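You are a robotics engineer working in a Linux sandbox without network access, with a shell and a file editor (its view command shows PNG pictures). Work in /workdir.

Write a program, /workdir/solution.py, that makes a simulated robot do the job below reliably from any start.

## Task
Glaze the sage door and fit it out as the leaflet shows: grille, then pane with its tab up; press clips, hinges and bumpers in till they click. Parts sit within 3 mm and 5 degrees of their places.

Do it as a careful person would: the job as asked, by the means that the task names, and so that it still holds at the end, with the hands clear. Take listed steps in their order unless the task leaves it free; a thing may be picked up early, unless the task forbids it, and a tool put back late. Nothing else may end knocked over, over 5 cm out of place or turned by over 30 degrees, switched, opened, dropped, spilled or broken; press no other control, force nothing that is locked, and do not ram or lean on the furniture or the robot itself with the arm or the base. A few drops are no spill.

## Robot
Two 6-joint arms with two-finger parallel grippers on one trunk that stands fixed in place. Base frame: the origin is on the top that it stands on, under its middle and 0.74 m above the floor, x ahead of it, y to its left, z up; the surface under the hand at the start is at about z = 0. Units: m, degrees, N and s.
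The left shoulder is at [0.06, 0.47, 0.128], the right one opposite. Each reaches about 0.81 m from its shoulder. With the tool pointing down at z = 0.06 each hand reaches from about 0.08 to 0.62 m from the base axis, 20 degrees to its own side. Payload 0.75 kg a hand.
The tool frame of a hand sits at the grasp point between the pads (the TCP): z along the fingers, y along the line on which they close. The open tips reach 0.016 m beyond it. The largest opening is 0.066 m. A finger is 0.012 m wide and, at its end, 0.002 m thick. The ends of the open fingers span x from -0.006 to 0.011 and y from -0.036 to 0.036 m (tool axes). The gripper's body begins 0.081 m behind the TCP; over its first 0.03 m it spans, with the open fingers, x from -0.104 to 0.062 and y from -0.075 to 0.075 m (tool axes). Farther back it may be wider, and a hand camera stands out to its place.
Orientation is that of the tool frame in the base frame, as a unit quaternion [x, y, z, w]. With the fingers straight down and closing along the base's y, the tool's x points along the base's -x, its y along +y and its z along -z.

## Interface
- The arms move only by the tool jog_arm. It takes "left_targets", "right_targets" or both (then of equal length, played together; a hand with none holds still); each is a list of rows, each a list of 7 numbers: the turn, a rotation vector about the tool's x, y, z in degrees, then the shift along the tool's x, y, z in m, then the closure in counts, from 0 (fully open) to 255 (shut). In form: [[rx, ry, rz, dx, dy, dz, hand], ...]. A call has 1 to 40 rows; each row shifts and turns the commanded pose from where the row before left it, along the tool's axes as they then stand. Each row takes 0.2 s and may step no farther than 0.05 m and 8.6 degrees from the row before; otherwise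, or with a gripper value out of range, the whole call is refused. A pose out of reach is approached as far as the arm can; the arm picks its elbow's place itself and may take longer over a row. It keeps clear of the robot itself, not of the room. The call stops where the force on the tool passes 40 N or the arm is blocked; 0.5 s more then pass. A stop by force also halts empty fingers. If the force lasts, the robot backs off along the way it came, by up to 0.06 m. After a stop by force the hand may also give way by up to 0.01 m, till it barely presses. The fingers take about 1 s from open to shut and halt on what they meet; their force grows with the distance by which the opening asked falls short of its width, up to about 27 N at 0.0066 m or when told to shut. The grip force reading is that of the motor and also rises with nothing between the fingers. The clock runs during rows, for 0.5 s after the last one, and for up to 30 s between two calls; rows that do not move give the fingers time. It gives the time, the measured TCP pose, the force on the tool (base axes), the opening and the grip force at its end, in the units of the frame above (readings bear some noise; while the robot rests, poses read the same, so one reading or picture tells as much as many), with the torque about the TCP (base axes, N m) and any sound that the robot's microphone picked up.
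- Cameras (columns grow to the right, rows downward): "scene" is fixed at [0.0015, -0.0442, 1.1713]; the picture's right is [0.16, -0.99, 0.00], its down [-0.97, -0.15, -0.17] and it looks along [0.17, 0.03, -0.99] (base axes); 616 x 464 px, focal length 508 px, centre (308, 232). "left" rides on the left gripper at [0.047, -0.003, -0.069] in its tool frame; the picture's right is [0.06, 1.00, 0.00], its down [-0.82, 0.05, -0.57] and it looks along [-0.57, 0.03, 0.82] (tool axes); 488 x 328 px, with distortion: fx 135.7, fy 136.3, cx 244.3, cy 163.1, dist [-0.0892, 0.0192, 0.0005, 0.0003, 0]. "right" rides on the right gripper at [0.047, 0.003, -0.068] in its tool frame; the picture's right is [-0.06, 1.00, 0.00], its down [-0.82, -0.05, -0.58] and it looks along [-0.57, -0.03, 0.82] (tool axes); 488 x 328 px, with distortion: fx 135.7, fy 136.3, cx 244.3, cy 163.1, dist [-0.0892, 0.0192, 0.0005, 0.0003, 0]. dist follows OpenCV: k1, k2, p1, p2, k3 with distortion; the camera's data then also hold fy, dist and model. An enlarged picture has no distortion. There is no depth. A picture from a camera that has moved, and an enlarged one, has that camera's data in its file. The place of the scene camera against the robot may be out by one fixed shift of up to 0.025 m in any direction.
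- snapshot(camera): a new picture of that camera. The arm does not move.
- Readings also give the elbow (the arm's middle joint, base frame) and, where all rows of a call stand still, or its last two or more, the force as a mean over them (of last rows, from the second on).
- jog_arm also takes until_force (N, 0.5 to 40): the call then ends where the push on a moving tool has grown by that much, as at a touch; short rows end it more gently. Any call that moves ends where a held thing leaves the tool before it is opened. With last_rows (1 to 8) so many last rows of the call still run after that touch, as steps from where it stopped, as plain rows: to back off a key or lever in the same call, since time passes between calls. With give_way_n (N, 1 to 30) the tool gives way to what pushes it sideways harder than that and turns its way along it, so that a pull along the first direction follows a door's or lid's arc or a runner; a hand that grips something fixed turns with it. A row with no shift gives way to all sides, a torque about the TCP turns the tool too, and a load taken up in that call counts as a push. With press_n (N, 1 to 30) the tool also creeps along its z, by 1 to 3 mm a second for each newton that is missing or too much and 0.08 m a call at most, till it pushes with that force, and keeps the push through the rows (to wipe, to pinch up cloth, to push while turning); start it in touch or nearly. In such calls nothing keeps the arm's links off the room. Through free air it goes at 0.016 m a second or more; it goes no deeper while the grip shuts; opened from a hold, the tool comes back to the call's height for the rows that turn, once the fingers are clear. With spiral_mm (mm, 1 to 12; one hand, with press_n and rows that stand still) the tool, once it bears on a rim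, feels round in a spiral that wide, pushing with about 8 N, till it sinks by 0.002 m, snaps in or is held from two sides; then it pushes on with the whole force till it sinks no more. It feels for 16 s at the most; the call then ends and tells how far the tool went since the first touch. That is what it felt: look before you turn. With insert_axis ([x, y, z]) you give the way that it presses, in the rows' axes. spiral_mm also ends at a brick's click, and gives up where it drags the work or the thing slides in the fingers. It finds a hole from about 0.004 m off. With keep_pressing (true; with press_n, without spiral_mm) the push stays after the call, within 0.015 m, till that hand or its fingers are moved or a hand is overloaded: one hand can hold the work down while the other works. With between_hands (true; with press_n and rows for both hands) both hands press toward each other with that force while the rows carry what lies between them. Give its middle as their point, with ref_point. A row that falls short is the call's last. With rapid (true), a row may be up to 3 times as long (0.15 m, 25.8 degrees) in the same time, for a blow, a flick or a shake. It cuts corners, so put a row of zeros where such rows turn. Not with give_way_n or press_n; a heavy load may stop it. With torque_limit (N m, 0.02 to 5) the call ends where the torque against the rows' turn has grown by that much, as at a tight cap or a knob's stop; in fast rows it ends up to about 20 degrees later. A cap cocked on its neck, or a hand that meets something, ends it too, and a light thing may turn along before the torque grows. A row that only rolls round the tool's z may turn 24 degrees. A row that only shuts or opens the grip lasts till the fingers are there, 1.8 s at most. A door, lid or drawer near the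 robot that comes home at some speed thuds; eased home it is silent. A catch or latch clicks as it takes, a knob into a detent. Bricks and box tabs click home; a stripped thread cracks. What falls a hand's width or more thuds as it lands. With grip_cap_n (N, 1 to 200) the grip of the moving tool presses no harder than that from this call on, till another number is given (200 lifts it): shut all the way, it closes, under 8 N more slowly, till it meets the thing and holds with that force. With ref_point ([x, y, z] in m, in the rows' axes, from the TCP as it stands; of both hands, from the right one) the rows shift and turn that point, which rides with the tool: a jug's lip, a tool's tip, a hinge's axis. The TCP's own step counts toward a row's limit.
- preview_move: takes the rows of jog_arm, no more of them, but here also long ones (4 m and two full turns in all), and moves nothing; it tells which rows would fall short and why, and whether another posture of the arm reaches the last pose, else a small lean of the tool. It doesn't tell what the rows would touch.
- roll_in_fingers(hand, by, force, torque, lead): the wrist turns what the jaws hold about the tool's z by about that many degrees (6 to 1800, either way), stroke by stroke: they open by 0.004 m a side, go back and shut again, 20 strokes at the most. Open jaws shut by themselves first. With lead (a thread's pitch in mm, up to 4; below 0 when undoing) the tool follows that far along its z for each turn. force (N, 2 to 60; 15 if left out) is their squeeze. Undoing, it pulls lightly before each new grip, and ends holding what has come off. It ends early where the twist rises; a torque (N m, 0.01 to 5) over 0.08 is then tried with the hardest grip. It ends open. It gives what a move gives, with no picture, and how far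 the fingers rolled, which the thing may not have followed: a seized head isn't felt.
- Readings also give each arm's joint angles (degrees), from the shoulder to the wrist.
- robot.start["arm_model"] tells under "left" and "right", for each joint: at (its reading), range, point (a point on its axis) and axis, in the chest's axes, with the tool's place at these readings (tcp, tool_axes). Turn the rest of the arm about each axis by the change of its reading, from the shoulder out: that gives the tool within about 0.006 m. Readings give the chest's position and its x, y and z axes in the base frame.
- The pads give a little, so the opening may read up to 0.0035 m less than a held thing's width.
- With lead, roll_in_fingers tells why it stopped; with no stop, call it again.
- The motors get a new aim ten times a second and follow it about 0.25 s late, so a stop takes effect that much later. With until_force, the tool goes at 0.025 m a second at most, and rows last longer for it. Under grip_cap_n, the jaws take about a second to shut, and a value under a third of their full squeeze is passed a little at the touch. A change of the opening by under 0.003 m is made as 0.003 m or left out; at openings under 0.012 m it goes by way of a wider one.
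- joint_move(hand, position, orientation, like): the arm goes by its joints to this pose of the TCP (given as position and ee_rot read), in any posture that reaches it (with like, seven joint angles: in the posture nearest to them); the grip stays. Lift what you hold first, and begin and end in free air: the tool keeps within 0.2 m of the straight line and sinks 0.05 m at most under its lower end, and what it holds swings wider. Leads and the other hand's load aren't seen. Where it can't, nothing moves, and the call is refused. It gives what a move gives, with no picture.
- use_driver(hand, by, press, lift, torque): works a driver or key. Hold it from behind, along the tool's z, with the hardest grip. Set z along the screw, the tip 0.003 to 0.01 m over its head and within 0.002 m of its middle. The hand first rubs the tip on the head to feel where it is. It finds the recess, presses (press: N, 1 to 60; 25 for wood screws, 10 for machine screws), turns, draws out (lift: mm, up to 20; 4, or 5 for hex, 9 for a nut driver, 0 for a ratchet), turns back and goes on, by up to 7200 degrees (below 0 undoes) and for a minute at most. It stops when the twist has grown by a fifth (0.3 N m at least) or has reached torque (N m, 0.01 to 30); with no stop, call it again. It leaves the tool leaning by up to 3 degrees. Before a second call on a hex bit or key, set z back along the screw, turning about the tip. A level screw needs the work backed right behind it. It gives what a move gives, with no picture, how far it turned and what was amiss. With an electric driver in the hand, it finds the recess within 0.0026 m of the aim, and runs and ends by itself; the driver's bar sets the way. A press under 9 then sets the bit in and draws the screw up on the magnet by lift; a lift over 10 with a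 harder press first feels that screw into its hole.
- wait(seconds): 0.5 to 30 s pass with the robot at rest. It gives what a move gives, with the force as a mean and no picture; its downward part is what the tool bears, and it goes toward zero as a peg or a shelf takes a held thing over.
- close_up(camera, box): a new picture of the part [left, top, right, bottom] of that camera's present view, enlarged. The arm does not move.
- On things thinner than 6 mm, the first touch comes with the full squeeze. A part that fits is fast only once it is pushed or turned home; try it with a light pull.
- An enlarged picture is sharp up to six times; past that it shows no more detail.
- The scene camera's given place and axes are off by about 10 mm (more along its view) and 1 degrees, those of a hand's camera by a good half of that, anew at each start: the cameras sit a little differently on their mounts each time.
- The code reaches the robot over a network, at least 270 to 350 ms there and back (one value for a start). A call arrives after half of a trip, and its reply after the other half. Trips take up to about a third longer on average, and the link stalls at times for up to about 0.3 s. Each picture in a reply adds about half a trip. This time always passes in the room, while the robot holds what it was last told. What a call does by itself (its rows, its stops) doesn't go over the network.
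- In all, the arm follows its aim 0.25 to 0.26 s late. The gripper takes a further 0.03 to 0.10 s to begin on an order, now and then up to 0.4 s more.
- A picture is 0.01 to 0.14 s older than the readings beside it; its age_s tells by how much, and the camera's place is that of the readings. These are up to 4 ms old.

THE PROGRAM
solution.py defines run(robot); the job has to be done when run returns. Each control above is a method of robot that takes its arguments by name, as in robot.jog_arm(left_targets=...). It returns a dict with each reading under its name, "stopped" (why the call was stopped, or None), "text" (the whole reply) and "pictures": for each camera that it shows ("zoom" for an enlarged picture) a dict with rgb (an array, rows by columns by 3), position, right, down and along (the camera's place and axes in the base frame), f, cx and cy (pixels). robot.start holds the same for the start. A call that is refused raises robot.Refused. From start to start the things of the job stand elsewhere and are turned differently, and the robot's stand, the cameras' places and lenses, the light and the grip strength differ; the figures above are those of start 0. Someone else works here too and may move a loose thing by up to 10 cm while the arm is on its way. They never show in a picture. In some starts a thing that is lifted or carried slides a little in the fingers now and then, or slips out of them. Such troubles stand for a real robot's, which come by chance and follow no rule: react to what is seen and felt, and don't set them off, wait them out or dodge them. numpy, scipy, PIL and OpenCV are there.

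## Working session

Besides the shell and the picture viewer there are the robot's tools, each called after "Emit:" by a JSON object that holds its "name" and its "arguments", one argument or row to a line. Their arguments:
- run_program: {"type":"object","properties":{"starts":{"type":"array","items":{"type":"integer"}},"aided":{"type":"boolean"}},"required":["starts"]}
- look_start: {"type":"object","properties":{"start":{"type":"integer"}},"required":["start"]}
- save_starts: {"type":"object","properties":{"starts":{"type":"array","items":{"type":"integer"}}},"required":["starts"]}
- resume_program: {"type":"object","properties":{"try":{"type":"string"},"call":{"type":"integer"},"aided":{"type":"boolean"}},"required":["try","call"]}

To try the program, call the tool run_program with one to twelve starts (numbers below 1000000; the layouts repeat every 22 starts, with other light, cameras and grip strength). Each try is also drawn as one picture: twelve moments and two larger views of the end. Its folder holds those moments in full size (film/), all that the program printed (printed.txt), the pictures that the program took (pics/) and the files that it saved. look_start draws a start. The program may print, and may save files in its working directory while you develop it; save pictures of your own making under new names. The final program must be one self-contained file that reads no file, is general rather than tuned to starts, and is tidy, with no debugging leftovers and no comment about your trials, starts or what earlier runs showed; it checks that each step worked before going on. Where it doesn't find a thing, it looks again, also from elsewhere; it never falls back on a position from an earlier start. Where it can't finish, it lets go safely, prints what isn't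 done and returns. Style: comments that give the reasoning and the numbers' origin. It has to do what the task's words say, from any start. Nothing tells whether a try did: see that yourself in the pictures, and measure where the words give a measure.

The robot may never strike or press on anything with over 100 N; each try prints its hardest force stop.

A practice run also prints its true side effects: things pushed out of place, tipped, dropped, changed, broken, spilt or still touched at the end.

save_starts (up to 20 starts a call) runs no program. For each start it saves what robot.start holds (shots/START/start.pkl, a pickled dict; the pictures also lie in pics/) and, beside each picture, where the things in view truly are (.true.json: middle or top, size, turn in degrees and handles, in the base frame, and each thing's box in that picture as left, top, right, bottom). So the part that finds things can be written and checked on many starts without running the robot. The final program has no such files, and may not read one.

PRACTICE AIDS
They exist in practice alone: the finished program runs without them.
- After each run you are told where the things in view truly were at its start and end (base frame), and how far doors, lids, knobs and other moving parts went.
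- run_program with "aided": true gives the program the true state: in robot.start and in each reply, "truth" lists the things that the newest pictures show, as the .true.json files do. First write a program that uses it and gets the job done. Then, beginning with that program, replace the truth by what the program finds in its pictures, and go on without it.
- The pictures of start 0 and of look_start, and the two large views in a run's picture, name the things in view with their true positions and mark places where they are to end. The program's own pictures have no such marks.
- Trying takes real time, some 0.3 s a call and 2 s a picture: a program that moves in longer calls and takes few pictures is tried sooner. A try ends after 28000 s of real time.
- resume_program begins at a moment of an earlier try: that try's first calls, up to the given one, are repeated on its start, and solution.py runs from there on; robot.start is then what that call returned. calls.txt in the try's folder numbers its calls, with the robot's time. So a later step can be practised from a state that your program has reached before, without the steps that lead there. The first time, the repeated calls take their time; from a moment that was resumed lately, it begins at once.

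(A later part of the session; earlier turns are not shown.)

```bash
cd /workdir && cat src/i_stock.py src/j_plan.py
```

```text
# ---------------------------------------------------------------- taking stock

# Spots to look at from high up. Each look takes in a square of 0.25 m; together, all the arms reach.
STATIONS = [np.array([x, y, 0.01]) for x in (0.10, 0.28, 0.46) for y in np.arange(-0.6, 0.7, 0.18)]


def fused(a, b):
    """The pose that best suits two fits from different postures, which agree to about 1 mm."""
    weights = [np.linalg.inv(4 * np.linalg.inv(fit.information + np.diag(1 / spread(20, 30) ** 2))
                             + np.diag(spread(0.7, 1) ** 2)) for fit in (a, b)]
    return stepped(a.T, np.linalg.solve(sum(weights), weights[1] @ step_between(a.T, b.T)))


class Stock(Cell):
    """The cell with what is known of the parts in it."""

    def __init__(self, robot):
        super().__init__(robot)
        self.seats, self.parts = seats(), []
        self.lost = np.zeros(3)         # where a search is to begin: mostly where a part last went missing

    def record(self, part, T):
        part.T = T
        if part not in self.parts:
            self.parts.append(part)
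        self.room.put(part, T, part.kind.boxes)

    def forget(self, part):
        if part in self.parts:
            self.lost = np.r_[part.middle[:2], 0.02]
            self.parts.remove(part)
            del self.room.boxes[part]

    def missing(self, kind):
        return sum(seat.kind is kind for seat in self.seats) - sum(part.kind is kind for part in self.parts)

    def over_door(self, spot, half=DOOR_HALF):
        return bool((abs(apply(inv(self.door), spot)[:2]) < half).all())

    def arm_for(self, spot):
        """The nearer arm, with some preference for one that is out already."""
        return min(self.arms, key=lambda arm: norm(spot - arm.shoulder) - 0.06 * (not self.parked(arm)))

    def view_of(self, arm, kind, T, half=None):
        """A close picture of a part at about pose T."""
        middle = apply(T, kind.middle)
        view = arm.look(middle, half or max(0.025, 1.1 * kind.radius))
        if kind in FITTINGS:
            self.mask_door(view, middle[2] > DOOR_TOP - DOOR_THICK)
        return view

    def mask_door(self, view, raised):
        """For what lies on the door, marks the grille behind it; for what lies lower, masks the door."""
        glazed = self.seats[0].part
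        if not raised:
            hide_door(view, self.door, [SLAB] if glazed else FRAME)
            view.glass = view.glass & False
        elif glazed:
            view.bars = GRILLE.mask(view, glazed.T, 2) > 0
            view.glass = (view.outline(GRILLE.points, glazed.T) > view.hidden) & ~view.bars

    def hide_parts(self, view, but=None):
        for part in self.parts:
            if part is not but and part.kind is not grille:
                view.hidden |= part.kind.shape.mask(view, part.T, 2)

    def look_closely(self, kind, T, distance, swing, tilt):
        """A close picture of a part at about pose T by the nearer arm, or else by the other."""
        at = apply(T, kind.middle)
        for arm in sorted(self.arms, key=lambda arm: arm is not self.arm_for(at)):
            try:
                self.look_from(arm, at, distance + 0.4 * kind.radius, heading(at - arm.shoulder) + swing, tilt)
                return self.view_of(arm, kind, T, max(0.035, 1.2 * kind.radius))
            except OutOfReach:
                continue
        return None

    def examine(self, part):
        """Looks closely from two sides, and records the part if it is there, or else forgets it.
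        One that is expected at the spot needs less proof than a new one."""
        kind, T = part.kind, part.T
        good = kind.good * (0.7 if part in self.parts else 1)
        views, fits = [], []
        for how, reach in (((0.09, 0, 0), 0.015), ((0.06, 80, 15), 0.008)):
            view = self.look_closely(kind, T, *how)
            if view is None:
                return self.forget(part)
            fit = identify(view, kind, apply(T, kind.middle), reach)
            say('  examine', kind.name, view.arm.robot.n, fit.merit, fit.share, P6(fit.T)); keep(view, kind.name + '_ex', T=fit.T)   #dev
            if not views and fit.merit < 0.55 * kind.good:
                return self.forget(part)
            views, fits, T = views + [view], fits + [fit], fit.T
        # Each look's answer is put to the other look.
        pairs = [(fit, improve([view], kind, fit.T, 3, 5, 2)) for fit, view in zip(fits, views[::-1])]
        a, b = max(pairs, key=lambda pair: pair[0].merit + pair[1].merit)
        T = fused(a, b)
        say('  examined', kind.name, [(round(p.merit, 2), round(q.merit, 2)) for p, q in pairs], P6(T))   #dev
        if (a.merit + b.merit) / 2 < good or not self.plausible(kind, apply(T, kind.middle), part):
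            return self.forget(part)
        self.record(part, T)
        return True

    def plausible(self, kind, spot, but=None):
        """Whether a part that isn't yet known could be at this spot."""
        rivals = [part for part in self.parts if part is not but and (part.kind in FITTINGS) == (kind in FITTINGS)]
        return (self.room.gap(spot, only=["pole", "arms' feet", "leaflet"]) > 0.002
                and self.room.gap(spot, only=rivals) > 0.003)

    def scan(self, at, kinds, swing=0, tilt=-5, distance=0.27):
        """Fits to all that looks like these kinds round a spot, on the table or on the door."""
        arm = self.arm_for(at)
        try:
            self.look_from(arm, at, distance, heading(at - arm.shoulder) + swing, tilt)
        except OutOfReach:
            return []
        view, found = arm.look(at, 0.125 + 0.03 * (kinds[0] in GLAZING)), []
        self.hide_parts(view)
        for raised in (True, False) if self.over_door(at, np.add(DOOR_HALF, 0.12)) else (False,):
            self.mask_door(view, raised)
            keep(view, 'scan', at=at) if raised or not self.over_door(at, np.add(DOOR_HALF, 0.12)) else 0   #dev
            for kind in kinds:
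                def wanted(spot):
                    return self.plausible(kind, spot) and (self.over_door(spot) if raised else self.room.gap(spot, only=["door"]) > 0.002)
                centre = np.r_[at[:2], kind.level + raised * (0.03 if kind in GLAZING else 0.044)]
                found += [(kind, fit) for fit in sightings(view, kind, centre, 0.14, wanted)]
        say('scan', arm.robot.n, at, [(k.name, round(f.merit, 2), *(f.T[:3, 3] * 1e3).round().astype(int).tolist()) for k, f in found if f.merit > .3])   #dev
        return found

    def follow_up(self, leads, least):
        """Examines the leads that have this share of a good merit, hinges first as they have
        bits that look like the smaller parts. Returns the others."""
        for kind, fit in sorted(leads, key=lambda lead: -lead[1].merit - 0.2 * (lead[0] is hinge)):
            if fit.merit >= least * kind.good and self.missing(kind) and self.plausible(kind, apply(fit.T, kind.middle)):
                self.examine(Part(kind, fit.T))
        return [(kind, fit) for kind, fit in leads if fit.merit < least * kind.good]

    def find(self, kinds, near):
        """Searches outward from a spot till all parts of these kinds are known."""
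        if not any(map(self.missing, kinds)):
            return
        stations = sorted([near] + [at for at in STATIONS if self.room.gap(at, only=["arms' feet"]) > -0.03],
                          key=lambda at: norm(at - near))
        walls = [(apply(self.door, (x, y, -0.03)), heading((x, y, 0))) for x in (-0.05, 0.05) for y in (-0.08, 0.08)]
        for reach, swing in ((0.48, 0), (0.48, 110), (2, -70), (2, 180)):
            leads = []
            looks = [(at, swing) for at in stations if norm(at - near) < reach]
            looks += [(at, yaw - heading(at - self.arm_for(at).shoulder), 15, 0.12) for at, yaw in walls if not self.seats[0].part]
            for at, *how in looks:
                wanted = [kind for kind in kinds if self.missing(kind)]
                if not wanted:
                    return
                leads += self.follow_up(self.scan(at, wanted, *how), 1.0)
            self.follow_up(leads, 0.65)
        for kind in kinds:
            if self.missing(kind):
                raise DeadEnd(f"a {kind.name} is nowhere to be seen")


# ---------------------------------------------------------------- planning
# A part that lies the wrong way up, or out of reach of the arm that serves its seat, is put down
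# on the door on its way and taken afresh. Costs rise by about 1 for each thing that makes a hold
# somewhat less sure.

RELAY_COST = 4.0
OVER_CLUTTER = 0.036                    # the pegs and blocks of the fittings' board are 28 mm high
STILE_SPOTS = [(-0.097, y, 0.0) for y in (-0.095, 0.075)]
PANE_SPOTS = [(x, y, -0.001) for x in (-0.035, 0.035) for y in (-0.076, 0.076)]


class Hold:
    """An arm with a grip on a part at pose T."""

    def __init__(self, cost, arm, grip, T):
        self.cost, self.arm, self.grip, self.T = cost, arm, grip, T


def stretch_cost(q):
    """With the elbow bent by less than 50 degrees, friction leaves the tool's height ever less sure."""
    return (max(0, 50 - np.degrees(q[2])) / 10) ** 2


def leg(here, there):
    """The cost of the best pair of holds with the same arm and grip, and that pair."""
    pairs = [(here[key].cost + there[key].cost, here[key], there[key]) for key in here if key in there]
    return min(pairs, key=lambda pair: pair[0], default=(np.inf, None, None))


class Planner:
    """Chooses how to take a part on its next leg."""

    def __init__(self, cell, part):
        self.cell, self.part, self.kind = cell, part, part.kind
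        self.start = self.holds(part.T, self.kind.grips)
        if min((hold.cost for hold in self.start.values()), default=np.inf) > 2.5:
            self.start.update(self.makeshift_holds())

    def room_cost(self, hand, grip, floor):
        """What the nearness of other things adds to a hold's cost."""
        body, fingers = apply(hand, BODY), apply(hand, finger_shape(grip.opening))
        low = fingers[:, 2].min()
        if body[:, 2].min() < OVER_CLUTTER or (self.kind in FITTINGS and low < floor + 0.0002):
            return np.inf
        fingers[:, 2] = np.maximum(fingers[:, 2], low + 0.003)      # what it lies on is not in the way
        body, fingers = (1000 * self.cell.room.gap(points, [self.part]) for points in (body, fingers))
        return np.inf if body < 5 or fingers < 0.5 else max(0, 14 - body) / 5 + max(0, 3 - fingers)

    def reach_cost(self, arm, hand):
        """What the nearness of a joint's limit adds, there, on the approach and overhead."""
        q = arm.joints_for(hand)
        if arm.margin(q) < 0:
            return np.inf
        to_read = inv(arm.deviation(q)[0])
        margin = min(arm.margin(arm.joints_for(to_read @ T))
                     for T in (hand, hand @ shift(0, 0, -0.04), shift(0, 0, 0.03) @ hand))
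        return np.inf if margin < 2 else max(0, 12 - margin) / 5 + stretch_cost(arm.joints_for(to_read @ hand))

    def holds(self, T, grips, spin=True):
        """The best hold on the part at pose T for each arm and each of these grips."""
        T = self.kind.at_rest(T)
        floor, found = self.kind.lowest(T), {}
        spun = np.array([T @ turn(Z, degrees) for degrees in range(0, 360, self.kind.symmetry if spin else 360)])
        for grip in grips:
            hands = spun @ grip.pose
            tilts = np.degrees(np.arccos(np.clip(-hands[:, 2, 2], -1, 1)))
            rolls = np.degrees(np.arcsin(np.clip(abs(hands[:, 2, 1]), 0, 1)))
            for k in np.flatnonzero((tilts < 72) & (rolls < 32)):
                cost = grip.cost + (tilts[k] / 40) ** 2 + (rolls[k] / 12) ** 2
                cost += self.part.failure_cost(hands[k])
                room = None
                for arm in self.cell.arms:
                    best = found[arm, grip].cost if (arm, grip) in found else np.inf
                    total = cost + self.reach_cost(arm, hands[k]) if cost < best else np.inf
                    if total < best:
                        room = self.room_cost(hands[k], grip, floor) if room is None else room
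                        if total + room < best:
                            found[arm, grip] = Hold(total + room, arm, grip, spun[k])
        return found

    def makeshift_holds(self):
        """Each arm's best holds at any angle, for a part that is hemmed in or hardly in reach.
        How it then sits in the fingers is unsure, so these only take it to a better place."""
        T, grips = self.kind.at_rest(self.part.T), []
        for (point, play), yaw, tilt, side in itertools.product(self.kind.handles, range(0, 360, 15),
                                                                range(-60, 61, 10), (-1, 0, 1)):
            over = inv(T) @ shift(apply(T, point)) @ turn(Z, yaw)
            if self.kind.round:         # by its sides or by its ends, in the fingers' middle or near their edge
                hand = over @ reaching((0, 0, 0), tilt, 0.0035) @ shift(0.003 * side, 0, 0)
                skew = 45 - abs(degrees_between(abs(hand[:3, 1]), Z) - 45)
            else:                       # a hinge's arm, only by its sides, level or askew
                hand = over @ turn(X, 20 * side) @ reaching((0, 0, 0), tilt, 0.0035)
                skew = degrees_between(abs(hand[:3, 1]), Y)
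            if self.kind.round or skew < 32:
                grips.append(Grip(hand, 0, play, 1.5 + abs(side) / 2 + (skew / 20) ** 2))
        holds = sorted(self.holds(T, grips, spin=False).values(), key=lambda hold: hold.cost)
        return {(arm, hold.grip): hold for arm in self.cell.arms for hold in [h for h in holds if h.arm is arm][:3]}

    def relays(self, spots):
        """Poses in which the part can lie at these spots of the door. On the narrow stile it lies
        crosswise, so that it can only roll along it."""
        poses = []
        for spot in spots:
            for pitch in self.kind.relays:
                for yaw in [0] if pitch == 0 else (0, 180) if spot in STILE_SPOTS else range(0, 360, 45):
                    T = turn(Z, yaw) @ turn(Y, pitch) @ shift(-self.kind.middle)
                    poses.append(self.cell.door @ shift(spot) @ shift(0, 0, -self.kind.lowest(T)) @ T)
        others = [part for part in self.cell.parts if part is not self.part and part.kind in FITTINGS]
        return [T for T in poses if self.cell.room.gap(apply(T, self.kind.body.points), only=others) > 0.012
                and norm(apply(T, self.kind.middle) - self.part.middle) > 0.01 * (degrees_between(T[:3, 2], self.part.T[:3, 2]) < 20)]

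    def aside(self):
        """The holds that take the part onto the stile."""
        grips = {grip for _, grip in self.start}
        legs = [leg(self.start, self.holds(T, grips)) for T in self.relays(STILE_SPOTS)]
        return min(legs, key=lambda item: item[0], default=leg({}, {}))

    def toward(self, T):
        """The first leg of the best way to the seat at T, and whether it ends there."""
        goal, makeshift = self.holds(T, self.kind.grips), [grip for _, grip in self.start if grip.makeshift]
        best = (*leg(self.start, goal), True)
        if self.start and best[0] > RELAY_COST + 1:
            poses = self.relays(PANE_SPOTS + STILE_SPOTS * self.kind.round)
            relays = [self.holds(R, self.kind.grips) for R in poses]
            direct = [leg(relay, goal)[0] for relay in relays]
            for R, relay, rest in zip(poses, relays, direct):
                rest = min(rest, *[leg(relay, other)[0] + RELAY_COST + more for other, more in zip(relays, direct)])
                cost, *pair = leg(self.start, {**relay, **self.holds(R, makeshift)})
                best = min(best, (cost + RELAY_COST + rest, *pair, False), key=lambda item: item[0])
        return best
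```

```bash
cd /workdir && cat src/k_hands.py src/l_job.py
```

```text
# ---------------------------------------------------------------- handling a part

def likeliest(misses):
    """Where to try next for a hole that is expected at the origin, give or take 0.9 mm, and
    takes a stem from about 0.7 mm off, after these misses. Moves scatter by 0.5 mm."""
    grid = np.mgrid[-20:21, -20:21].transpose(1, 2, 0) * 0.0002
    chance = np.exp(-0.5 * (grid ** 2).sum(2) / 0.0009 ** 2)
    for miss in misses:
        chance *= 1 - 0.95 * np.exp(-(np.linalg.norm(grid - miss, axis=2) / 0.0007) ** 4)
    chance = cv2.GaussianBlur(chance, (0, 0), 3)
    return np.r_[grid[np.unravel_index(chance.argmax(), chance.shape)], 0]


class Carry:
    """One leg of a part's way: an arm picks it up, and puts it down or into its seat."""

    def __init__(self, cell, part, hold):
        self.cell, self.part, self.kind = cell, part, part.kind
        self.arm, self.grip, self.T = hold.arm, hold.grip, hold.T
        self.held = None                # the part's pose in the tool frame
        self.over = False

    def approach(self):
        """Brings the open fingers round the part, looking at it on the way."""
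        arm, kind, grip = self.cell.use(self.arm), self.kind, self.grip
        arm.grip(grip.opening, now=False)
        arm.travel(arm.backed(self.T @ grip.pose, 0.07))
        for mm, degrees, back in ((4, 4, 0.03), (1.5, 2, 0.012)):
            view = self.cell.view_of(arm, kind, self.T)
            # One view shows a hinge's pitch worse than the two views in which it was found.
            fit = improve([view], kind, self.T, mm, 0.1 if kind is hinge else degrees)
            say('  approach', arm.robot.n, fit.merit, fit.share, D6(self.T, fit.T)); keep(view, kind.name + '_ap', T=fit.T)   #dev
            if fit.merit < 0.55 * kind.good or fit.share < 0.35:
                raise Trouble(f"the {kind.name} isn't where it was")
            self.T = kind.at_rest(fit.T, like=self.T)
            arm.move(arm.backed(self.T @ grip.pose, back), 0.012)
        if not self.close_in(self.T @ grip.pose):
            self.part.failed.append(self.T @ grip.pose)
            raise Trouble(f"something keeps the fingers from the {kind.name}")

    def close_in(self, hand):
        """Goes the last centimetre in short steps, so that an unseen thing is met gently."""
        arm = self.arm
        for way in (arm.backed(hand, 0.005), hand, hand, hand):
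            arm.move(up(0.003) @ way, 0.003, touching=True)
            high = apply(arm.pose, TIP)[2] - apply(way, TIP)[2] - 0.003
            if high > 0.002 and arm.force[2] > 6:
                say('  blocked', arm.robot.n, D6(hand, arm.pose), arm.force)   #dev
                return False
            if way is hand:
                high, miss = arm.lower(hand), norm(apply(hand, TIP) - apply(arm.pose, TIP))
                say('  round it', arm.robot.n, D6(hand, arm.pose), arm.force)   #dev
                if miss < 0.002 or high > 0.005:
                    break
        return miss < 0.003

    def gripping(self):
        """Whether the opening suits the grip. The pads give, so it reads up to 3.5 mm short."""
        return self.arm.width > 0.002 if self.grip.makeshift else -0.004 < self.arm.width - self.grip.width < 0.002

    def pick(self):
        arm, kind, grip = self.arm, self.kind, self.grip
        self.approach()
        arm.grip(0)
        say('  gripped', arm.robot.n, arm.width * 1e3, D6(self.T @ grip.pose, arm.pose))   #dev
        if not self.gripping():
            self.part.failed.append(self.T @ grip.pose)
            raise Trouble(f"the fingers closed to {1000 * arm.width:.0f} mm on the {kind.name}")
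        # The fingers centre the part and square it to themselves.
        x = step_between(self.T, arm.pose @ inv(grip.pose))
        self.held = inv(stepped(np.eye(4), x * [1, 0, 1, 0, 1, 0] * (not grip.makeshift)) @ grip.pose)
        arm.load = apply(self.held, kind.body.points[::5])
        self.cell.room.boxes[self.part] = []
        start = arm.pose
        if kind in FITTINGS and self.cell.room.gap(apply(up(0.012) @ start, arm.load), only=["door"]) < 0:
            start = shift(unit(start[:3, 2] * [-1, -1, 0]) * 0.02 + 0.002 * Z) @ start      # out from under the door
            arm.move(start, 0.005, touching=True)
        if arm.move(up(0.03) @ start, 0.008, touching=True):
            raise Trouble(f"the {kind.name} didn't come up with the hand")
        arm.doubt += 3 * (kind in GLAZING)              # their weight takes the arm down by some 5 mm
        self.look_at_hold()

    def look_at_hold(self, suspect=False):
        """Finds how the part sits in the fingers. It can slide and turn only between their faces.

        A round part counts as unturned unless that fits clearly worse. Seen end on, its turn
        hardly shows, so that takes more proof unless there is cause to suspect one."""
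        arm, kind = self.arm, self.kind
        if not self.gripping() or not len(arm.load):
            raise Trouble(f"the {kind.name} has slipped")
        if self.grip.makeshift:
            return
        T = arm.pose @ self.held
        view = arm.look(apply(T, kind.middle), max(0.02, 0.9 * kind.radius))
        sight, pivot = unit(view.camera[:3, 3] - T[:3, 3]), shift(apply(inv(self.held), TIP - 0.003 * Z))

        def best(pitches, degrees):
            fits = []
            for pitch, slide in itertools.product(pitches, (0, -0.003, 0.003, -0.006, 0.006)):
                start = shift(slide * unit(cross(T[:3, 1], sight))) @ T @ pivot @ turn(Y, pitch) @ inv(pivot)
                fit = refine([view], kind, start, (3, 0.4, 3), degrees)
                fits.append((fit.share - 0.003 * abs(pitch) - 8 * abs(slide), fit))
            return max(fits, key=lambda item: item[0])[1]
        fit = best(range(-18, 19, 3 + 3 * kind.round), (0.5, 4, 0.5))
        say('  in hand', arm.robot.n, fit.merit, fit.share, D6(T, fit.T), 'w', arm.width * 1e3); keep(view, kind.name + '_ih', T=fit.T, prior=T)   #dev
        if fit.share < 0.45:
            raise Trouble(f"the {kind.name} isn't in the fingers as it was")
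        if kind.round:
            unturned = best([0], 0.01)
            say('    unturned', unturned.merit, unturned.share, D6(T, unturned.T))   #dev
            if unturned.share > fit.share - (0.3 if abs(sight @ T[:3, 2]) > 0.7 and not suspect else 0.15):
                fit = unturned
        self.held = inv(arm.pose) @ fit.T
        arm.load = apply(self.held, kind.body.points[::5])

    def release(self):
        """Opens the fingers and draws them back."""
        arm = self.arm
        if self.held is not None:
            self.cell.record(self.part, arm.pose @ self.held)
        arm.grip(self.grip.opening)
        self.held, self.over, arm.load = None, True, arm.load[:0]
        arm.move(arm.backed(arm.pose, 0.04), 0.008, touching=True)
        arm.doubt += 3 * (self.kind in GLAZING)

    def put_down(self, T):
        arm = self.arm
        arm.travel(up(0.02) @ T @ inv(self.held))
        self.look_at_hold()
        arm.move(up(0.006) @ T @ inv(self.held), 0.008)
        arm.lower(up(-0.001) @ T @ inv(self.held))
        say('  put', arm.robot.n, D6(T, arm.pose @ self.held))   #dev
        self.release()

    def locate(self, T):
        """The seat at T as this arm sees it from here, for the door has some play in its jig."""
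        arm, cell = self.arm, self.cell
        views = [arm.look(box=(64, 0, 424, 242))] + [arm.look(T[:3, 3], 0.8 * self.kind.radius) for _ in range(self.kind in FITTINGS)]
        for view in views:
            cell.hide_parts(view, self.part)
            view.hidden |= self.kind.shape.mask(view, arm.pose @ self.held, 3)
        fit = fit_edges(views, door_face, cell.door, spread((1.5, 1.5, 0.7), (0.2, 0.2, 0.4)), (4, 3, 2, 1.5, 1))
        seen = fit.T @ inv(cell.door) @ T
        say('  door', arm.robot.n, fit.share, fit.count, (seen[:3, 3] - T[:3, 3]) * 1e3)   #dev
        if self.kind in FITTINGS:       # its own holes, enlarged, count for more than the rest
            near = DOOR_FACE[np.linalg.norm(DOOR_FACE[:, :3] - apply(inv(cell.door), T[:3, 3]), axis=1) < 0.6 * self.kind.radius - 0.002 * self.kind.round]
            hole = fit_edges(views[1:], lambda eye: near, fit.T, spread((1, 1, 0.01), 0.001), (8, 5, 3, 2, 1.5))
            if hole.share > 0.6 and hole.count > 7:
                seen = hole.T @ inv(cell.door) @ T
            say('  hole', hole.share, hole.count, (seen[:3, 3] - T[:3, 3]) * 1e3); keep(views[1], 'door', T=hole.T)   #dev
        return seen if fit.share > 0.5 else T

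    def height(self, T):
        return float((self.arm.pose @ self.held)[2, 3] - T[2, 3])

    def aside(self, hand, hole):
        """The hand drawn aside till its camera sees the hole over the top of the load."""
        def elevation(points):
            return np.arctan2(*(apply(inv(self.arm.mount()), points) * [1, -1, 1]).T[1:])
        best = hand
        for distance in np.arange(0.02, 0.041, 0.005):
            moved = shift(unit(hand[:3, 0] * [-1, -1, 0]) * distance) @ hand
            if self.arm.margin(self.arm.aim(moved)) < 0:
                break
            best = moved
            if elevation(apply(inv(moved), hole)) > elevation(self.arm.load).max() + 0.07:
                break
        return best

    def line_up(self, T, again):
        """Brings the part over the mouth of its seat. Returns the seat as seen from near there."""
        arm, kind = self.arm, self.kind
        hand = up(kind.entry + 0.02) @ T @ inv(self.held)
        arm.travel(self.aside(hand, T[:3, 3]) if kind in FITTINGS else hand)
        self.look_at_hold(again)
        T = self.locate(T)
        arm.move(up(kind.entry + 0.008) @ T @ inv(self.held), 0.008)
        arm.move(up(kind.entry + 0.004) @ T @ inv(self.held), 0.004)
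        say('  lined up', arm.robot.n, D6(T, arm.pose @ self.held))   #dev
        return T

    def peck(self, T):
        """Lowers a fitting lightly into its hole. If it lands on the rim, it is lifted and tried a
        little aside: dragging it would turn it in the fingers."""
        arm, entry, misses = self.arm, self.kind.entry, []
        for attempt in range(7):
            hand = shift(likeliest(misses)) @ T @ inv(self.held)
            if attempt:
                arm.follow(arm.line_to(up(0.005) @ arm.pose, 0.003) + [arm.aim(up(entry + 0.004) @ hand)] * 2, touching=True)
            arm.lower(up(entry - 0.0035) @ hand)
            end = apply(arm.pose @ self.held, -entry * Z) - T[:3, 3]
            say('  peck', arm.robot.n, end * 1e3, D6(T, arm.pose @ self.held)[3:], arm.force, arm.heard)   #dev
            if end[2] < -0.0015 and arm.force[2] < 4.5:
                # The catch stops it about 2 mm short of home.
                arm.lower(up(-self.height(T)) @ arm.pose)
                say('  down', arm.robot.n, D6(T, arm.pose @ self.held), arm.force)   #dev
                return self.height(T) < 0.0045 and norm(step_between(T, arm.pose @ self.held)[:2]) < 0.002
            if end[2] < 0.0015:
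                misses.append(end[:2])
        return False

    def lay_in(self, T):
        """Lowers the grille or the pane into the rebate, and feels round if an edge lands on the rim."""
        self.arm.lower(up(-0.002) @ T @ inv(self.held), 0.003)
        say('  laid', self.arm.robot.n, D6(T, self.arm.pose @ self.held))   #dev
        if self.height(T) > 0.0015:
            self.arm.feel_round()
            say('  felt', self.arm.robot.n, D6(T, self.arm.pose @ self.held))   #dev
        return self.height(T) < 0.0015

    def insert(self, T):
        for again in (False, True):
            seen, self.arm.heard = self.line_up(T, again), ""
            if self.peck(seen) if self.kind in FITTINGS else self.lay_in(seen):
                say('  in', self.arm.robot.n, D6(seen, self.arm.pose @ self.held))   #dev
                self.part.clicked = "snap" in self.arm.heard
                return self.release()
            self.arm.move(up(0.015) @ self.arm.pose, 0.005, touching=True)
        raise Trouble(f"the {self.kind.name} doesn't go into its place")

    def break_off(self):
        """Takes a part that is still held back to where it came from, and gets the hand clear."""
        arm, hand = self.arm, self.T @ self.grip.pose
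        if self.held is not None and (not len(arm.load) or (arm.width < 0.002 and self.kind is not pane)):
            self.cell.record(self.part, arm.pose @ self.held)
            self.cell.forget(self.part)
            self.held = None
        if self.held is not None:
            arm.travel(up(0.02) @ hand)
            arm.move(up(0.008) @ hand, 0.004, touching=True)
            arm.lower(hand, 0.003)
        self.release()


# ---------------------------------------------------------------- the job

class Job(Stock):

    def carry(self, part, start, end, into_seat):
        """Takes a part along one leg. Returns whether that went as planned."""
        carry = Carry(self, part, start)
        say('LEG', part.kind.name, start.arm.side, start.arm.robot.n, 'costs', start.cost, end.cost, P6(start.T), 'tilts', [round(degrees_between((h.T @ h.grip.pose)[:3, 2], -Z)) for h in (start, end)], 'w', start.grip.width, 'to', P6(end.T), into_seat)   #dev
        try:
            carry.pick()
            (carry.insert if into_seat else carry.put_down)(end.T)
            return True
        except Trouble as trouble:
            print(f"Trying again, as {trouble}.")
            say('TROUBLE', start.arm.robot.n, trouble)   #dev
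            self.persist(carry.break_off, lambda: carry.over, f"putting the {part.kind.name} back")
            return False

    def shut_in(self):
        """The fittings that lie inside the frame, where the grille would shut them in."""
        return [part for part in self.parts if part.kind in FITTINGS and self.over_door(part.middle) and part.middle[2] < DOOR_TOP]

    def clear_opening(self):
        """Finds the fittings, and moves one that is inside the frame onto it."""
        self.find(FITTINGS, self.lost)
        for part in self.shut_in()[:1]:
            cost, start, end = Planner(self, part).aside()
            if cost < np.inf:
                self.carry(part, start, end, False)
            if part in self.parts:
                self.examine(part)

    def sits(self, part, T):
        """Whether a part, as last seen, lies in the seat at T, or stands in it ready to be pressed."""
        x, kind = step_between(T, part.T), part.kind
        facing = abs(wrapped(np.radians(heading((inv(T) @ part.T)[:3, 0])) * 360 / kind.symmetry)) * kind.symmetry / 360
        say('  sits?', kind.name, D6(T, part.T), np.degrees(facing))   #dev
        return (norm(x[:2]) < 0.0025 and part.T[2, 3] - T[2, 3] < (0.0018 if kind in GLAZING else kind.entry - 0.001)
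                and degrees_between(part.T[:3, 2], Z) < 10 and (kind.round or facing < np.radians(3)))

    def pressing_pose(self, top, part):
        """An arm and its pose with the shut fingertips on this spot, as upright as they can be there."""
        fingers, options = finger_shape(0)[60:], []
        for arm in self.arms:
            for yaw in range(0, 360, 15):
                for tilt in range(-30, 31, 5):
                    # Leaning fingertips bear with their lower edge, so that goes over the stem.
                    hand = hand_pose(top, yaw, tilt) @ shift(-0.0045 * np.sign(tilt), 0, 0)
                    q = arm.joints_for(up(0.03) @ hand)
                    if arm.margin(q) > 5 and self.room.gap(apply(hand, np.vstack([fingers, BODY])), [part]) > 0.008:
                        slant = tilt * (1.3 - 0.3 * abs(np.cos(np.radians(yaw - heading(top - arm.shoulder)))))
                        options.append((abs(slant) + max(0, 20 - arm.margin(q)) + 4 * stretch_cost(q) + 6 * self.parked(arm)
                                        + np.degrees(norm(step_between(arm.pose, hand)[3:])) / 60
                                        + part.failure_cost(hand), arm, hand))
        if not options:
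            raise OutOfReach(f"no arm can press on the {part.kind.name}")
        return min(options, key=lambda option: option[0])[1:]

    def press_home(self, part, T):
        """Presses a fitting that stands in the seat at T till it clicks."""
        kind = part.kind
        top = (0.001, 0, kind.body.points[:, 2].max())
        arm, hand = self.pressing_pose(apply(T, top), part)
        self.use(arm).grip(0, now=False)
        arm.travel(up(0.035) @ hand)
        view = self.view_of(arm, kind, part.T)
        fit = improve([view], kind, part.T, 2, 2)
        say('  before press', arm.side, arm.robot.n, degrees_between(hand[:3, 2], -Z), fit.merit, D6(part.T, fit.T)); keep(view, kind.name + '_bp', T=fit.T)   #dev
        if fit.merit < 0.6 * kind.good:
            return False
        hand = shift(apply(part.T, top) - apply(T, top)) @ hand
        arm.move(up(0.006) @ hand, 0.008)
        arm.heard = ""
        arm.lower(up(-0.002) @ hand)
        clicked = arm.push((24, 30, 35), "snap")
        part.failed.append(hand)
        arm.move(up(0.03) @ hand, 0.008, touching=True)
        return clicked

    def advance(self, seat):
        """Takes the next step toward having a part fast in this seat."""
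        kind, T = seat.kind, self.door @ seat.T
        self.find([kind], self.lost)
        free = [part for part in self.parts if part.kind is kind and not part.seat]
        part = next((part for part in free if self.sits(part, T)), None)
        if part is None:
            plans = [(*Planner(self, part).toward(T), part) for part in free]
            cost, start, end, last, part = min(plans, key=lambda plan: plan[0])
            if cost == np.inf:
                for part in free:
                    self.examine(part)
                raise Trouble(f"no hand can take a {kind.name} as it lies")
            if self.carry(part, start, end, last) and last and kind in FITTINGS:
                return                  # it is looked at before it is pressed
        elif kind in GLAZING or part.clicked or self.press_home(part, T):
            seat.part, part.seat = part, seat
            return self.record(part, T)
        if part in self.parts:
            self.examine(part)

    def persist(self, step, done, what):
        """Repeats a step till its aim is reached."""
        for _ in range(24):
            try:
                if done():
                    return
                step()
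            except Trouble as trouble:
                print(f"Trying again, as {trouble}.")
                say('TROUBLE', self.left.robot.n, trouble)   #dev
        if not done():
            raise DeadEnd(f"{what} fails again and again")

    def work(self):
        if not self.calibration.sightings:   #dev
            self.set_up()   #dev
            save_state(self)   #dev
        if not self.calibration.sightings:
            self.set_up()
        # The glazing lies on the left and the fittings on the right.
        self.persist(lambda: self.find(GLAZING, np.array([0.35, 0.42, 0.01])),
                     lambda: not any(map(self.missing, GLAZING)), "looking for the glazing")
        self.lost = np.array([0.3, -0.25, 0.01])
        self.persist(self.clear_opening, lambda: not any(map(self.missing, FITTINGS)) and not self.shut_in(), "clearing the opening")
        for seat in self.seats:
            say('SEAT', seat.kind.name, seat.T[:2, 3] * 1e3); save_state(self)   #dev
            self.persist(lambda: self.advance(seat), lambda: seat.part, f"fitting a {seat.kind.name}")


def run(robot):
    job = Job(robot)
    try:
        job.work()
    except (Trouble, DeadEnd, robot.Refused) as trouble:
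        print(f"Stopped, as {trouble}.")
    for arm in job.arms:
        job.park(arm)
    left = [seat.kind.name for seat in job.seats if not seat.part]
    print("Not in place: " + ", ".join(left) if left else "All parts are in place.")
```

```bash
cd /workdir && cat src/ca_shapes.py src/cb_find.py dev.py expr.py
```

```text
# ---------------------------------------------------------------- the parts' shapes

def box(x, y, z, rounding=0.0):
    """A box from its ranges in mm: centre, half sizes, False, and its edges.

    An edge point has 10 numbers: its place on the core inside the rounding, its direction,
    the way out of the solid, and the rounding."""
    ranges = np.array([x, y, z]) / 1000
    centre, half, r = ranges.mean(1), np.ptp(ranges, axis=1) / 2, rounding / 1000
    edges = []
    for along, a, b in ((X, Y, Z), (Y, Z, X), (Z, X, Y)):
        for out in (a + b, a - b, b - a, -a - b):
            ends = [centre + (out + way * along) * (half - r) for way in (-1, 1)]
            if norm(ends[0] - ends[1]) > 0.003:
                points = line(*ends, max(0.002, half.max() / 30))
                edges.append(np.c_[points, np.tile([*unit(out), r], (len(points), 1))])
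    return centre, half, False, np.vstack(edges)


def rod(radius, z, rounding=(0.0, 0.0), at=(0, 0)):
    """An upright cylinder, likewise, with the rounding of its lower and upper rim."""
    centre, half = np.r_[at, np.mean(z)] / 1000, np.array([radius, radius, np.ptp(z) / 2]) / 1000
    edges = []
    for way, r in zip((-1, 1), np.array(rounding) / 1000):
        points = ring(centre + way * (half[2] - r) * Z, half[0] - r, int(12 + 2.5 * radius))
        edges.append(np.c_[points, (np.cross(points[:, 3:], Z) + way * Z) / np.sqrt(2), np.full(len(points), r)])
    return centre, half, True, np.vstack(edges)


class Shape:
    """A part made of boxes and rods, with marks (edge points) on its faces."""

    def __init__(self, *solids, marks=np.zeros((0, 6))):
        self.solids, self.marks = solids, marks
        self.corners = [e[:, :3] + e[:, 6:9] * e[:, 9:] for *_, e in solids]
        self.points = np.vstack(self.corners)

    def edges(self, eye):
        """The edges and outlines that show from eye, a point in the part's frame."""
        found, owners = [self.marks], [np.full(len(self.marks), -1)]
        for k, (centre, half, is_rod, e) in enumerate(self.solids):
            # A rounded edge shows where the line of sight grazes it.
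            graze = np.cross(e[:, 3:6], eye - e[:, :3])
            graze /= np.linalg.norm(graze, axis=1, keepdims=True) + 1e-12
            lean = (graze * e[:, 6:9]).sum(1, keepdims=True)
            own = [np.c_[e[:, :3] + e[:, 9:] * np.where(abs(lean) > 0.707, graze * np.sign(lean), e[:, 6:9]), e[:, 3:6]]]
            if is_rod and half[2] > 0.002 and degrees_between(eye - centre, Z) % 170 > 12:
                across = unit(cross(Z, eye - centre)) * half[0]
                own += [line(p - 0.8 * half[2] * Z, p + 0.8 * half[2] * Z, 0.001) for p in (centre - across, centre + across)]
            found.append(np.vstack(own))
            owners.append(np.full(len(found[-1]), k))
        found, owners = np.vstack(found), np.concatenate(owners)
        ray = eye - found[:, :3] + 1e-9
        hidden = np.zeros(len(found), bool)
        for k, (centre, half, is_rod, e) in enumerate(self.solids):
            own = ((owners == k) | (owners < 0))[:, None]
            p, h = found[:, :3] - centre, np.maximum(half + np.where(own, -0.45 * e[:, 9].max() - 5e-5, 5e-5), 0)
            ends = np.array([-h - p, h - p]) / ray
            near, far = ends.min(0).max(1), ends.max(0).min(1)
            if is_rod:
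                a, b = (ray[:, :2] ** 2).sum(1), (p[:, :2] * ray[:, :2]).sum(1)
                root = np.sqrt(np.maximum(b * b - a * ((p[:, :2] ** 2).sum(1) - h[:, 0] ** 2), 0))
                near, far = np.maximum(near, (-b - root) / a), np.minimum(far, (root - b) / a)
            hidden |= far > np.maximum(near, 0)
        return found[~hidden]

    def mask(self, view, T, grow=0):
        return np.max([view.outline(corners, T, grow) for corners in self.corners], axis=0)


# All measured in close-ups from several sides, in mm. The origin of a fitting lies in the face
# that meets the door, with its stem or cup along -z; that of grille and pane in their upper face.
GRILLE = Shape(*[box((-117, 117), (y - w, y + w), (-8, 0)) for y, w in ((-67.5, 4.5), (0, 7), (67.5, 4.5))],
               *[box((x - w, x + w), (-72, 72), (-8, 0)) for x, w in ((-112.5, 4.5), (-37.7, 7), (37.7, 7), (112.5, 4.5))])
TAB = Shape(box((-18, 18), (-24, 24), (0, 0.2)), box((-18, 18), (-0.8, 0.8), (0, 26)))
PANE = Shape(box((-117, 117), (-72, 72), (-4, 0)), *TAB.solids)
CLIP = Shape(rod(12, (0, 9), (0, 1.1)), rod(2.6, (-8.5, 0), (0.5, 0)))
BUMPER = Shape(rod(6.5, (0, 8.9), (0, 1.5)), rod(2.2, (-7, 0), (0.8, 0)))
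HINGE = Shape(box((-4.5, 64.5), (-8.1, 8.1), (8, 23.6), 1.3), rod(17.5, (-10.7, 0.5)),
              box((-6.5, 6), (-6, 6), (-5, 12.8), 1.2),
              *[box((-18.5, -0.5), (y - 9, y + 9), (0, 1.2), 0.3) for y in (-24, 24)],
              *[rod(3.9, (-10, 0), (1, 0), (-9.5, y)) for y in (-24, 24)],
              marks=np.vstack([ring((x, 0, 0.0241), 0.0039, 14) for x in (0.024, 0.050)]
                              + [ring((-0.0095, y, 0.0018), 0.0036, 12) for y in (-0.024, 0.024)]
                              + [ring((0, 0, 0.0005), 0.0157, 40)]))
# The door's frame as four bars, each with a lip under the rebate: ranges of x, y and z.
FRAME = [(x, y, z) for (a, b), z in ((REBATE_HALF, (-REBATE_DEEP, 0)), (WINDOW_HALF, (-DOOR_THICK, -REBATE_DEEP)))
         for c, d in [DOOR_HALF]
         for x, y in (((a, c), (-d, d)), ((-c, -a), (-d, d)), ((-c, c), (b, d)), ((-c, c), (-d, -b)))]
SLAB = (np.multiply(DOOR_HALF[0], (-1, 1)), np.multiply(DOOR_HALF[1], (-1, 1)), (-DOOR_THICK, 0))


def hide_door(view, door, boxes=FRAME):
    """Masks the door, which may hide what lies lower."""
    for x, y, z in boxes:
        view.hidden |= view.outline(np.stack(np.meshgrid(np.linspace(*x, 12), np.linspace(*y, 12), z), -1).reshape(-1, 3), door, 2)


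# ---------------------------------------------------------------- finding parts
# Colour tests run from 0 to 100. They go by ratios, as the light varies.

def greyness(view):
    """0 to 1: neither as warm as wood, as cold as the table nor as green as the door."""
    r, g, b = cv2.split(np.log(cv2.GaussianBlur(view.rgb, (0, 0), 0.8) + 10))
    return ramp(abs(r - b - 0.1), 0.33, 0.18) * ramp(g - r, 0.04, 0.005)


def lightness(view):
    light = view.rgb.max(2)
    return light / np.median(light[view.hidden == 0])


def whiteness(view):
    """The glass looks grey too, but a clip is half as light again."""
    light = lightness(view)
    glass = np.median(light[view.glass]) if view.glass.mean() > 0.02 else 0
    return 100 * greyness(view) * ramp(light / max(1, 1.35 * glass), 0.7, 1.05)


def blackness(view):
    return 100 * np.maximum(greyness(view) * ramp(lightness(view), 0.75, 0.55), ramp(lightness(view), 0.3, 0.2))


def blueness(view):
    """The pane's tab is a far deeper blue than the table."""
    r, g, b = cv2.split(np.log(view.rgb + 10))
    return 100 * ramp(b - (r + g) / 2, 0.35, 0.6)


def edge_directions(image, blur):
    """Each pixel's edge direction as a vector of twice its angle; 1 long on a clear edge."""
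    dx, dy = (cv2.Sobel(np.log(image + 20), cv2.CV_32F, *order) / 8 for order in ((0, 1), (1, 0)))
    doubled = np.dstack([(dx * dx - dy * dy).sum(2), 2 * (dx * dy).sum(2)])
    return cv2.GaussianBlur(doubled / ((dx * dx + dy * dy).sum(2, keepdims=True) + 0.003), (0, 0), blur)


def search(view, kind, spot, reach, attitudes):
    """Slides the part's edges and colour, in each attitude, over the level of spot.
    Returns the best score and pose."""
    eye = view.camera[:3, 3]
    cell = max(kind.radius / (16 if kind.round else 24), 1.2 * norm(eye - spot) / view.f)
    size = int(1.3 * kind.radius / cell) + 2
    half = [round(reach / cell + size) * cell] * 2
    flat, seen, grid = view.top_view(view.rgb, spot, half, cell)
    tint = view.top_view(kind.tint(view), spot, half, cell)[0] / 100 - 0.5 if kind.round else 0 * seen
    image = (np.dstack([edge_directions(flat, 1.2), tint]) * seen[..., None]).astype(np.float32)

    def cells(points, T):
        rays = apply(T, points) - eye
        return (eye - spot + rays * (spot[2] - eye[2]) / rays[:, 2:])[:, :2] / cell + size
    found = []
    for attitude in attitudes:
        T = shift(spot) @ attitude @ shift(-kind.middle)
        edges = kind.shape.edges(apply(inv(T), eye))
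        at = cells(edges[:, :3], T)
        angle = 2 * np.arctan2(*(cells(edges[:, :3] + 1e-4 * edges[:, 3:], T) - at).T[::-1])
        pattern = np.zeros((2 * size + 1, 2 * size + 1, 3), np.float32)
        for corners in kind.shape.corners if kind.round else []:
            cv2.fillConvexPoly(pattern, cv2.convexHull(cells(corners, T)[:, ::-1].round().astype(np.int32)), (0, 0, 0.4))
        i, j = np.clip(at.round().astype(int), 0, 2 * size).T
        pattern[i, j, :2] = -np.c_[np.cos(angle), np.sin(angle)]
        score = cv2.matchTemplate(image, pattern, cv2.TM_CCORR) / norm(pattern)
        i, j = np.unravel_index(score.argmax(), score.shape)
        found.append((float(score[i, j]), shift(grid[i + size, j + size] - spot) @ T))
    return max(found, key=lambda item: item[0])


def peaks(score, grid, least, apart):
    """The places where a score is highest, best first."""
    found = []
    while score.max() > least:
        found.append(grid[np.unravel_index(score.argmax(), score.shape)])
        score = np.where(np.linalg.norm(grid - found[-1], axis=2) < apart, 0, score)
    return found


def patches(view, kind, centre, half, cell=0.0015):
    """The middles of the patches of this kind's colour and size, on the level of centre."""
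    flat, seen, grid = view.top_view(np.dstack([kind.tint(view) / 100, view.bars]), centre, (half, half), cell)
    tint, seen = flat[..., 0], seen * (flat[..., 1] == 0).astype(float)
    core = kind.core / cell
    x = np.arange(-int(3 * core), int(3 * core) + 1)
    far = np.hypot(*np.meshgrid(x, x)) / core
    inner, outer = (cv2.filter2D(tint * seen, -1, disc / disc.sum()) / np.maximum(cv2.filter2D(seen, -1, disc / disc.sum()), 0.5)
                    for disc in (far < 1, (far > 2.2) & (far < 3)))
    return peaks(inner - 1.5 * outer, grid, 0.4, 2.2 * kind.core)


def refine(views, kind, T, mm, degrees, expected=None):
    """Fits a part that is within about so many mm and degrees of pose T, and rates it in the last view."""
    view = views[-1]
    per_mm = view.f / norm(view.camera[:3, 3] - T[:3, 3]) / 1000
    first = np.clip(per_mm * np.max(mm), 3, 16)
    reaches = np.geomspace(first, 1.5, int(np.log(first / 1.5) / 0.35) + 2)
    fit = fit_edges(views, kind.shape.edges, T, spread(mm, degrees), reaches, expected=expected)
    fit.merit = fit.share
    if kind.round and fit.count:
        fit.merit = (fit.share + likeness(view, kind, fit.T, per_mm)) / 2
    return fit


def likeness(view, kind, T, per_mm):
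    """Up to 1 if a plain part's outline holds all of its colour, and edges within it show where
    it has them and nowhere else. That tells a clip that stands from one that is upside down."""
    def grown(mask, mm):
        return cv2.dilate(mask.astype(np.uint8), np.ones((2 * round(mm * per_mm) + 1,) * 2)) > 0
    inside, seen = kind.shape.mask(view, T) > 0, view.hidden == 0
    near = grown(inside, 3) & seen & (inside | ~view.bars)
    tint = kind.tint(view)[near] / 100
    filled = np.minimum(tint, inside[near]).sum() / (np.maximum(tint, inside[near]).sum() + 1)
    uv = view.pixels(kind.shape.edges(apply(inv(T), view.camera[:3, 3]))[:, :3], T)
    edges = np.zeros_like(inside)
    edges[tuple(uv[view.shows(uv)].round().astype(int).T[::-1])] = True
    busy = np.hypot(*np.gradient(cv2.GaussianBlur(view.rgb.mean(2), (0, 0), 1))) * per_mm > 8
    stray = (busy & seen & ~grown(edges | ~inside, 1.2)).sum() / ((inside & seen).sum() + 1)
    missing = (edges & ~grown(busy, 0.6)).sum() / (edges.sum() + 1)
    return filled - min(0.4, 6 * stray) - 0.7 * missing


def improve(views, kind, T, mm, degrees, tries=6):
    """Like refine, but starts afresh from a little aside while the fit is poor, as it may have
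    settled on a neighbouring edge or a shadow."""
    best = refine(views, kind, T, mm, degrees)
    for jitter in np.random.default_rng(0).normal(size=(tries, 6)):
        if best.merit > 0.7:
            break
        start = stepped(best.T, 0.6 * jitter * spread(mm, degrees))
        best = max(best, refine(views, kind, start, mm, degrees), key=lambda fit: fit.merit)
    return best


def identify(view, kind, spot, reach, tries=6):
    """The best fit of such a part, however it lies, within reach of spot."""
    def doubt(T):
        return (2 + 8 * norm(T[:2, 2]), 2, 9) if kind.round else kind.lean
    mm = max(4, 100 * kind.radius)
    starts = [search(view, kind, spot, reach, kind.attitudes(*rest))[1] for rest in kind.rests]
    best = max((refine([view], kind, T, mm, doubt(T)) for T in starts), key=lambda fit: fit.merit)
    return max(best, improve([view], kind, best.T, mm, doubt(best.T), tries), key=lambda fit: fit.merit)


def sightings(view, kind, centre, half, wanted):
    """Fits to whatever looks like this kind of part in a square, at the spots that are wanted."""
    if kind.core:
        spots = [spot for spot in patches(view, kind, centre, half) if wanted(spot)][:10]
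    else:
        # Too shiny or too thin for a patch. Each tile is searched as it looks from the camera.
        count = round(half / kind.radius)
        tiles = (np.mgrid[:count, :count, :1].reshape(3, -1).T * 2 + (1 - count, 1 - count, 0)) * half / count
        found = [search(view, kind, centre + tile, half / count, kind.attitudes(*kind.rests[0])) for tile in tiles]
        spots = [apply(T, kind.middle) for score, T in sorted(found, key=lambda item: -item[0]) if score > 2]
        spots = [spot for spot in spots if wanted(spot)][:2]
    fits = [identify(view, kind, spot, 0.3 * kind.radius, 0 if kind.round else 2) for spot in spots]
    for fit in fits:                    # a glimpse at the picture's edge proves less
        fit.merit *= 0.4 + 0.6 * view.shows(view.pixels(kind.shape.points, fit.T)).mean()
    return fits
# ---- development helpers (never part of the final program)
import pickle, time, traceback
LOG = open('log.txt', 'w')
def say(*a):
    def f(x):
        if isinstance(x, np.ndarray): return np.array2string(x, precision=2, suppress_small=True, max_line_width=250)
        if isinstance(x, float): return '%.3f' % x
        return str(x)
    LOG.write(' '.join(f(x) for x in a) + '\n'); LOG.flush()
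class Spy:
    def __init__(s, robot): s.r = robot; s.start = robot.start; s.Refused = robot.Refused; s.n = 0; s.cap = 2100; s.last = robot.start; s.calls = open('mycalls.txt', 'w'); s.truth = {}
    def __getattr__(s, name):
        def call(**k):
            r = getattr(s.r, name)(**k); s.n += 1
            if name != 'close_up': s.last = r
            if r.get('time', 0) > s.cap: s.cap += 300; raise TimeoutError('dev cap')
            if 'truth' in r: s.truth = r['truth']
            opts = {a: (len(b) if a.endswith('targets') else b) for a, b in k.items()}
            side = 'left' if 'left_targets' in k else 'right'
            extra = {a: b for a, b in r.items() if a not in s.start and a not in ('truth',)}
            if 'lick' in r.get('text','') or r.get('stopped') or 'press_n' in k: extra['text'] = [l for l in r['text'].splitlines() if not l.startswith(('left_','right_','chest','time'))]
            s.calls.write(f"{s.n} {name} {opts} " + (f"t={r.get('time')} p={r.get(side+'_position')} F={r.get(side+'_ft_force')} w={r.get(side+'_width')} g={r.get(side+'_grasp_force')} stop={r.get('stopped')} {extra}" if name != 'close_up' else '') + '\n'); s.calls.flush()
            return r
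        return call
def keep(view, tag, **extra):
    d = dict(rgb=view.raw, f=view.f, centre=view.centre, camera=view.camera, hidden=view.hidden.copy(), width=view.width, side=view.arm.side, mount=view.arm.mount(), n=view.arm.robot.n, truth=view.arm.robot.truth, gains=np.median(view.arm.balances,axis=0), bars=view.bars, glass=view.glass, **extra)
    pickle.dump(d, open('v%03d_%s.pkl' % (view.arm.robot.n, tag), 'wb'))
_sight = Cell.sight_door
def _sight2(s, view, rough=False):
    f = fit_door(view, s.door, rough); e = step_between(s.door, f.T)
    say('door', view.arm.side, view.arm.robot.n, 'share', f.share, f.count, 'mm', e[:3] * 1e3, 'deg', np.degrees(e[3:]))
    return _sight(s, view, rough)
Cell.sight_door = _sight2
def P6(T): return np.r_[T[:3,3]*1e3, heading(T[:3,0]), degrees_between(T[:3,2],Z), heading(T[:3,2])].round(1)
def D6(A,B): x=step_between(A,B); return np.r_[x[:3]*1e3,np.degrees(x[3:])]
def save_state(cell, name=None):
    n=cell.left.robot.n; name=name or 'state%d.pkl'%n; say('saved',name)
    pickle.dump(dict(parts=[(p.kind.name,p.T,p.seat and cell.seats.index(p.seat)) for p in getattr(cell,'parts',[])],leaflet=cell.room.boxes['leaflet'],door=cell.door, n=cell.left.robot.n, start={k: v for k, v in cell.left.robot.start.items() if k != 'pictures'},
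        arms=[{k: v for k, v in vars(a).items() if k not in ('robot', 'room')} for a in cell.arms],
        sightings=[(cell.arms.index(s[0]),) + s[1:] for s in cell.calibration.sightings]), open(name, 'wb'))
def load_state(robot, name):
    S = pickle.load(open(name, 'rb')); robot.start = S['start']; cell = globals().get('Job', Stock)(robot)
    for a, d in zip(cell.arms, S['arms']): vars(a).update(d)
    cell.calibration.door = S['door']; cell.calibration.sightings = [(cell.arms[s[0]],) + s[1:] for s in S['sightings']]; cell.fence_door()
    if 'leaflet' in S: cell.room.boxes['leaflet']=S['leaflet']
    else: cell.fence_leaflet(cell.door @ shift(JIG_HALF[0] + 0.016, -0.04, -DOOR_TOP), 0.31)
    robot.n = S['n']
    for k,T,i in S.get('parts',[]):
        p=Part(globals()[k],T); cell.record(p,T)
        if i is not None: p.seat=cell.seats[i]; p.seat.part=p
    return cell
RESUME = None
def run(robot):
    robot = Spy(robot); t0 = time.process_time()
    job = load_state(robot, RESUME) if RESUME else Job(robot)
    try:
        job.work()
    except Exception:
        say(traceback.format_exc()); print(traceback.format_exc()[-300:])
    try:
        for arm in job.arms: job.park(arm)
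    except Exception:
        say(traceback.format_exc())
    left = [seat.kind.name for seat in job.seats if not seat.part]
    print("Not in place: " + ", ".join(left) if left else "All parts are in place.", robot.n, 'calls', round(time.process_time() - t0), 's cpu')
```

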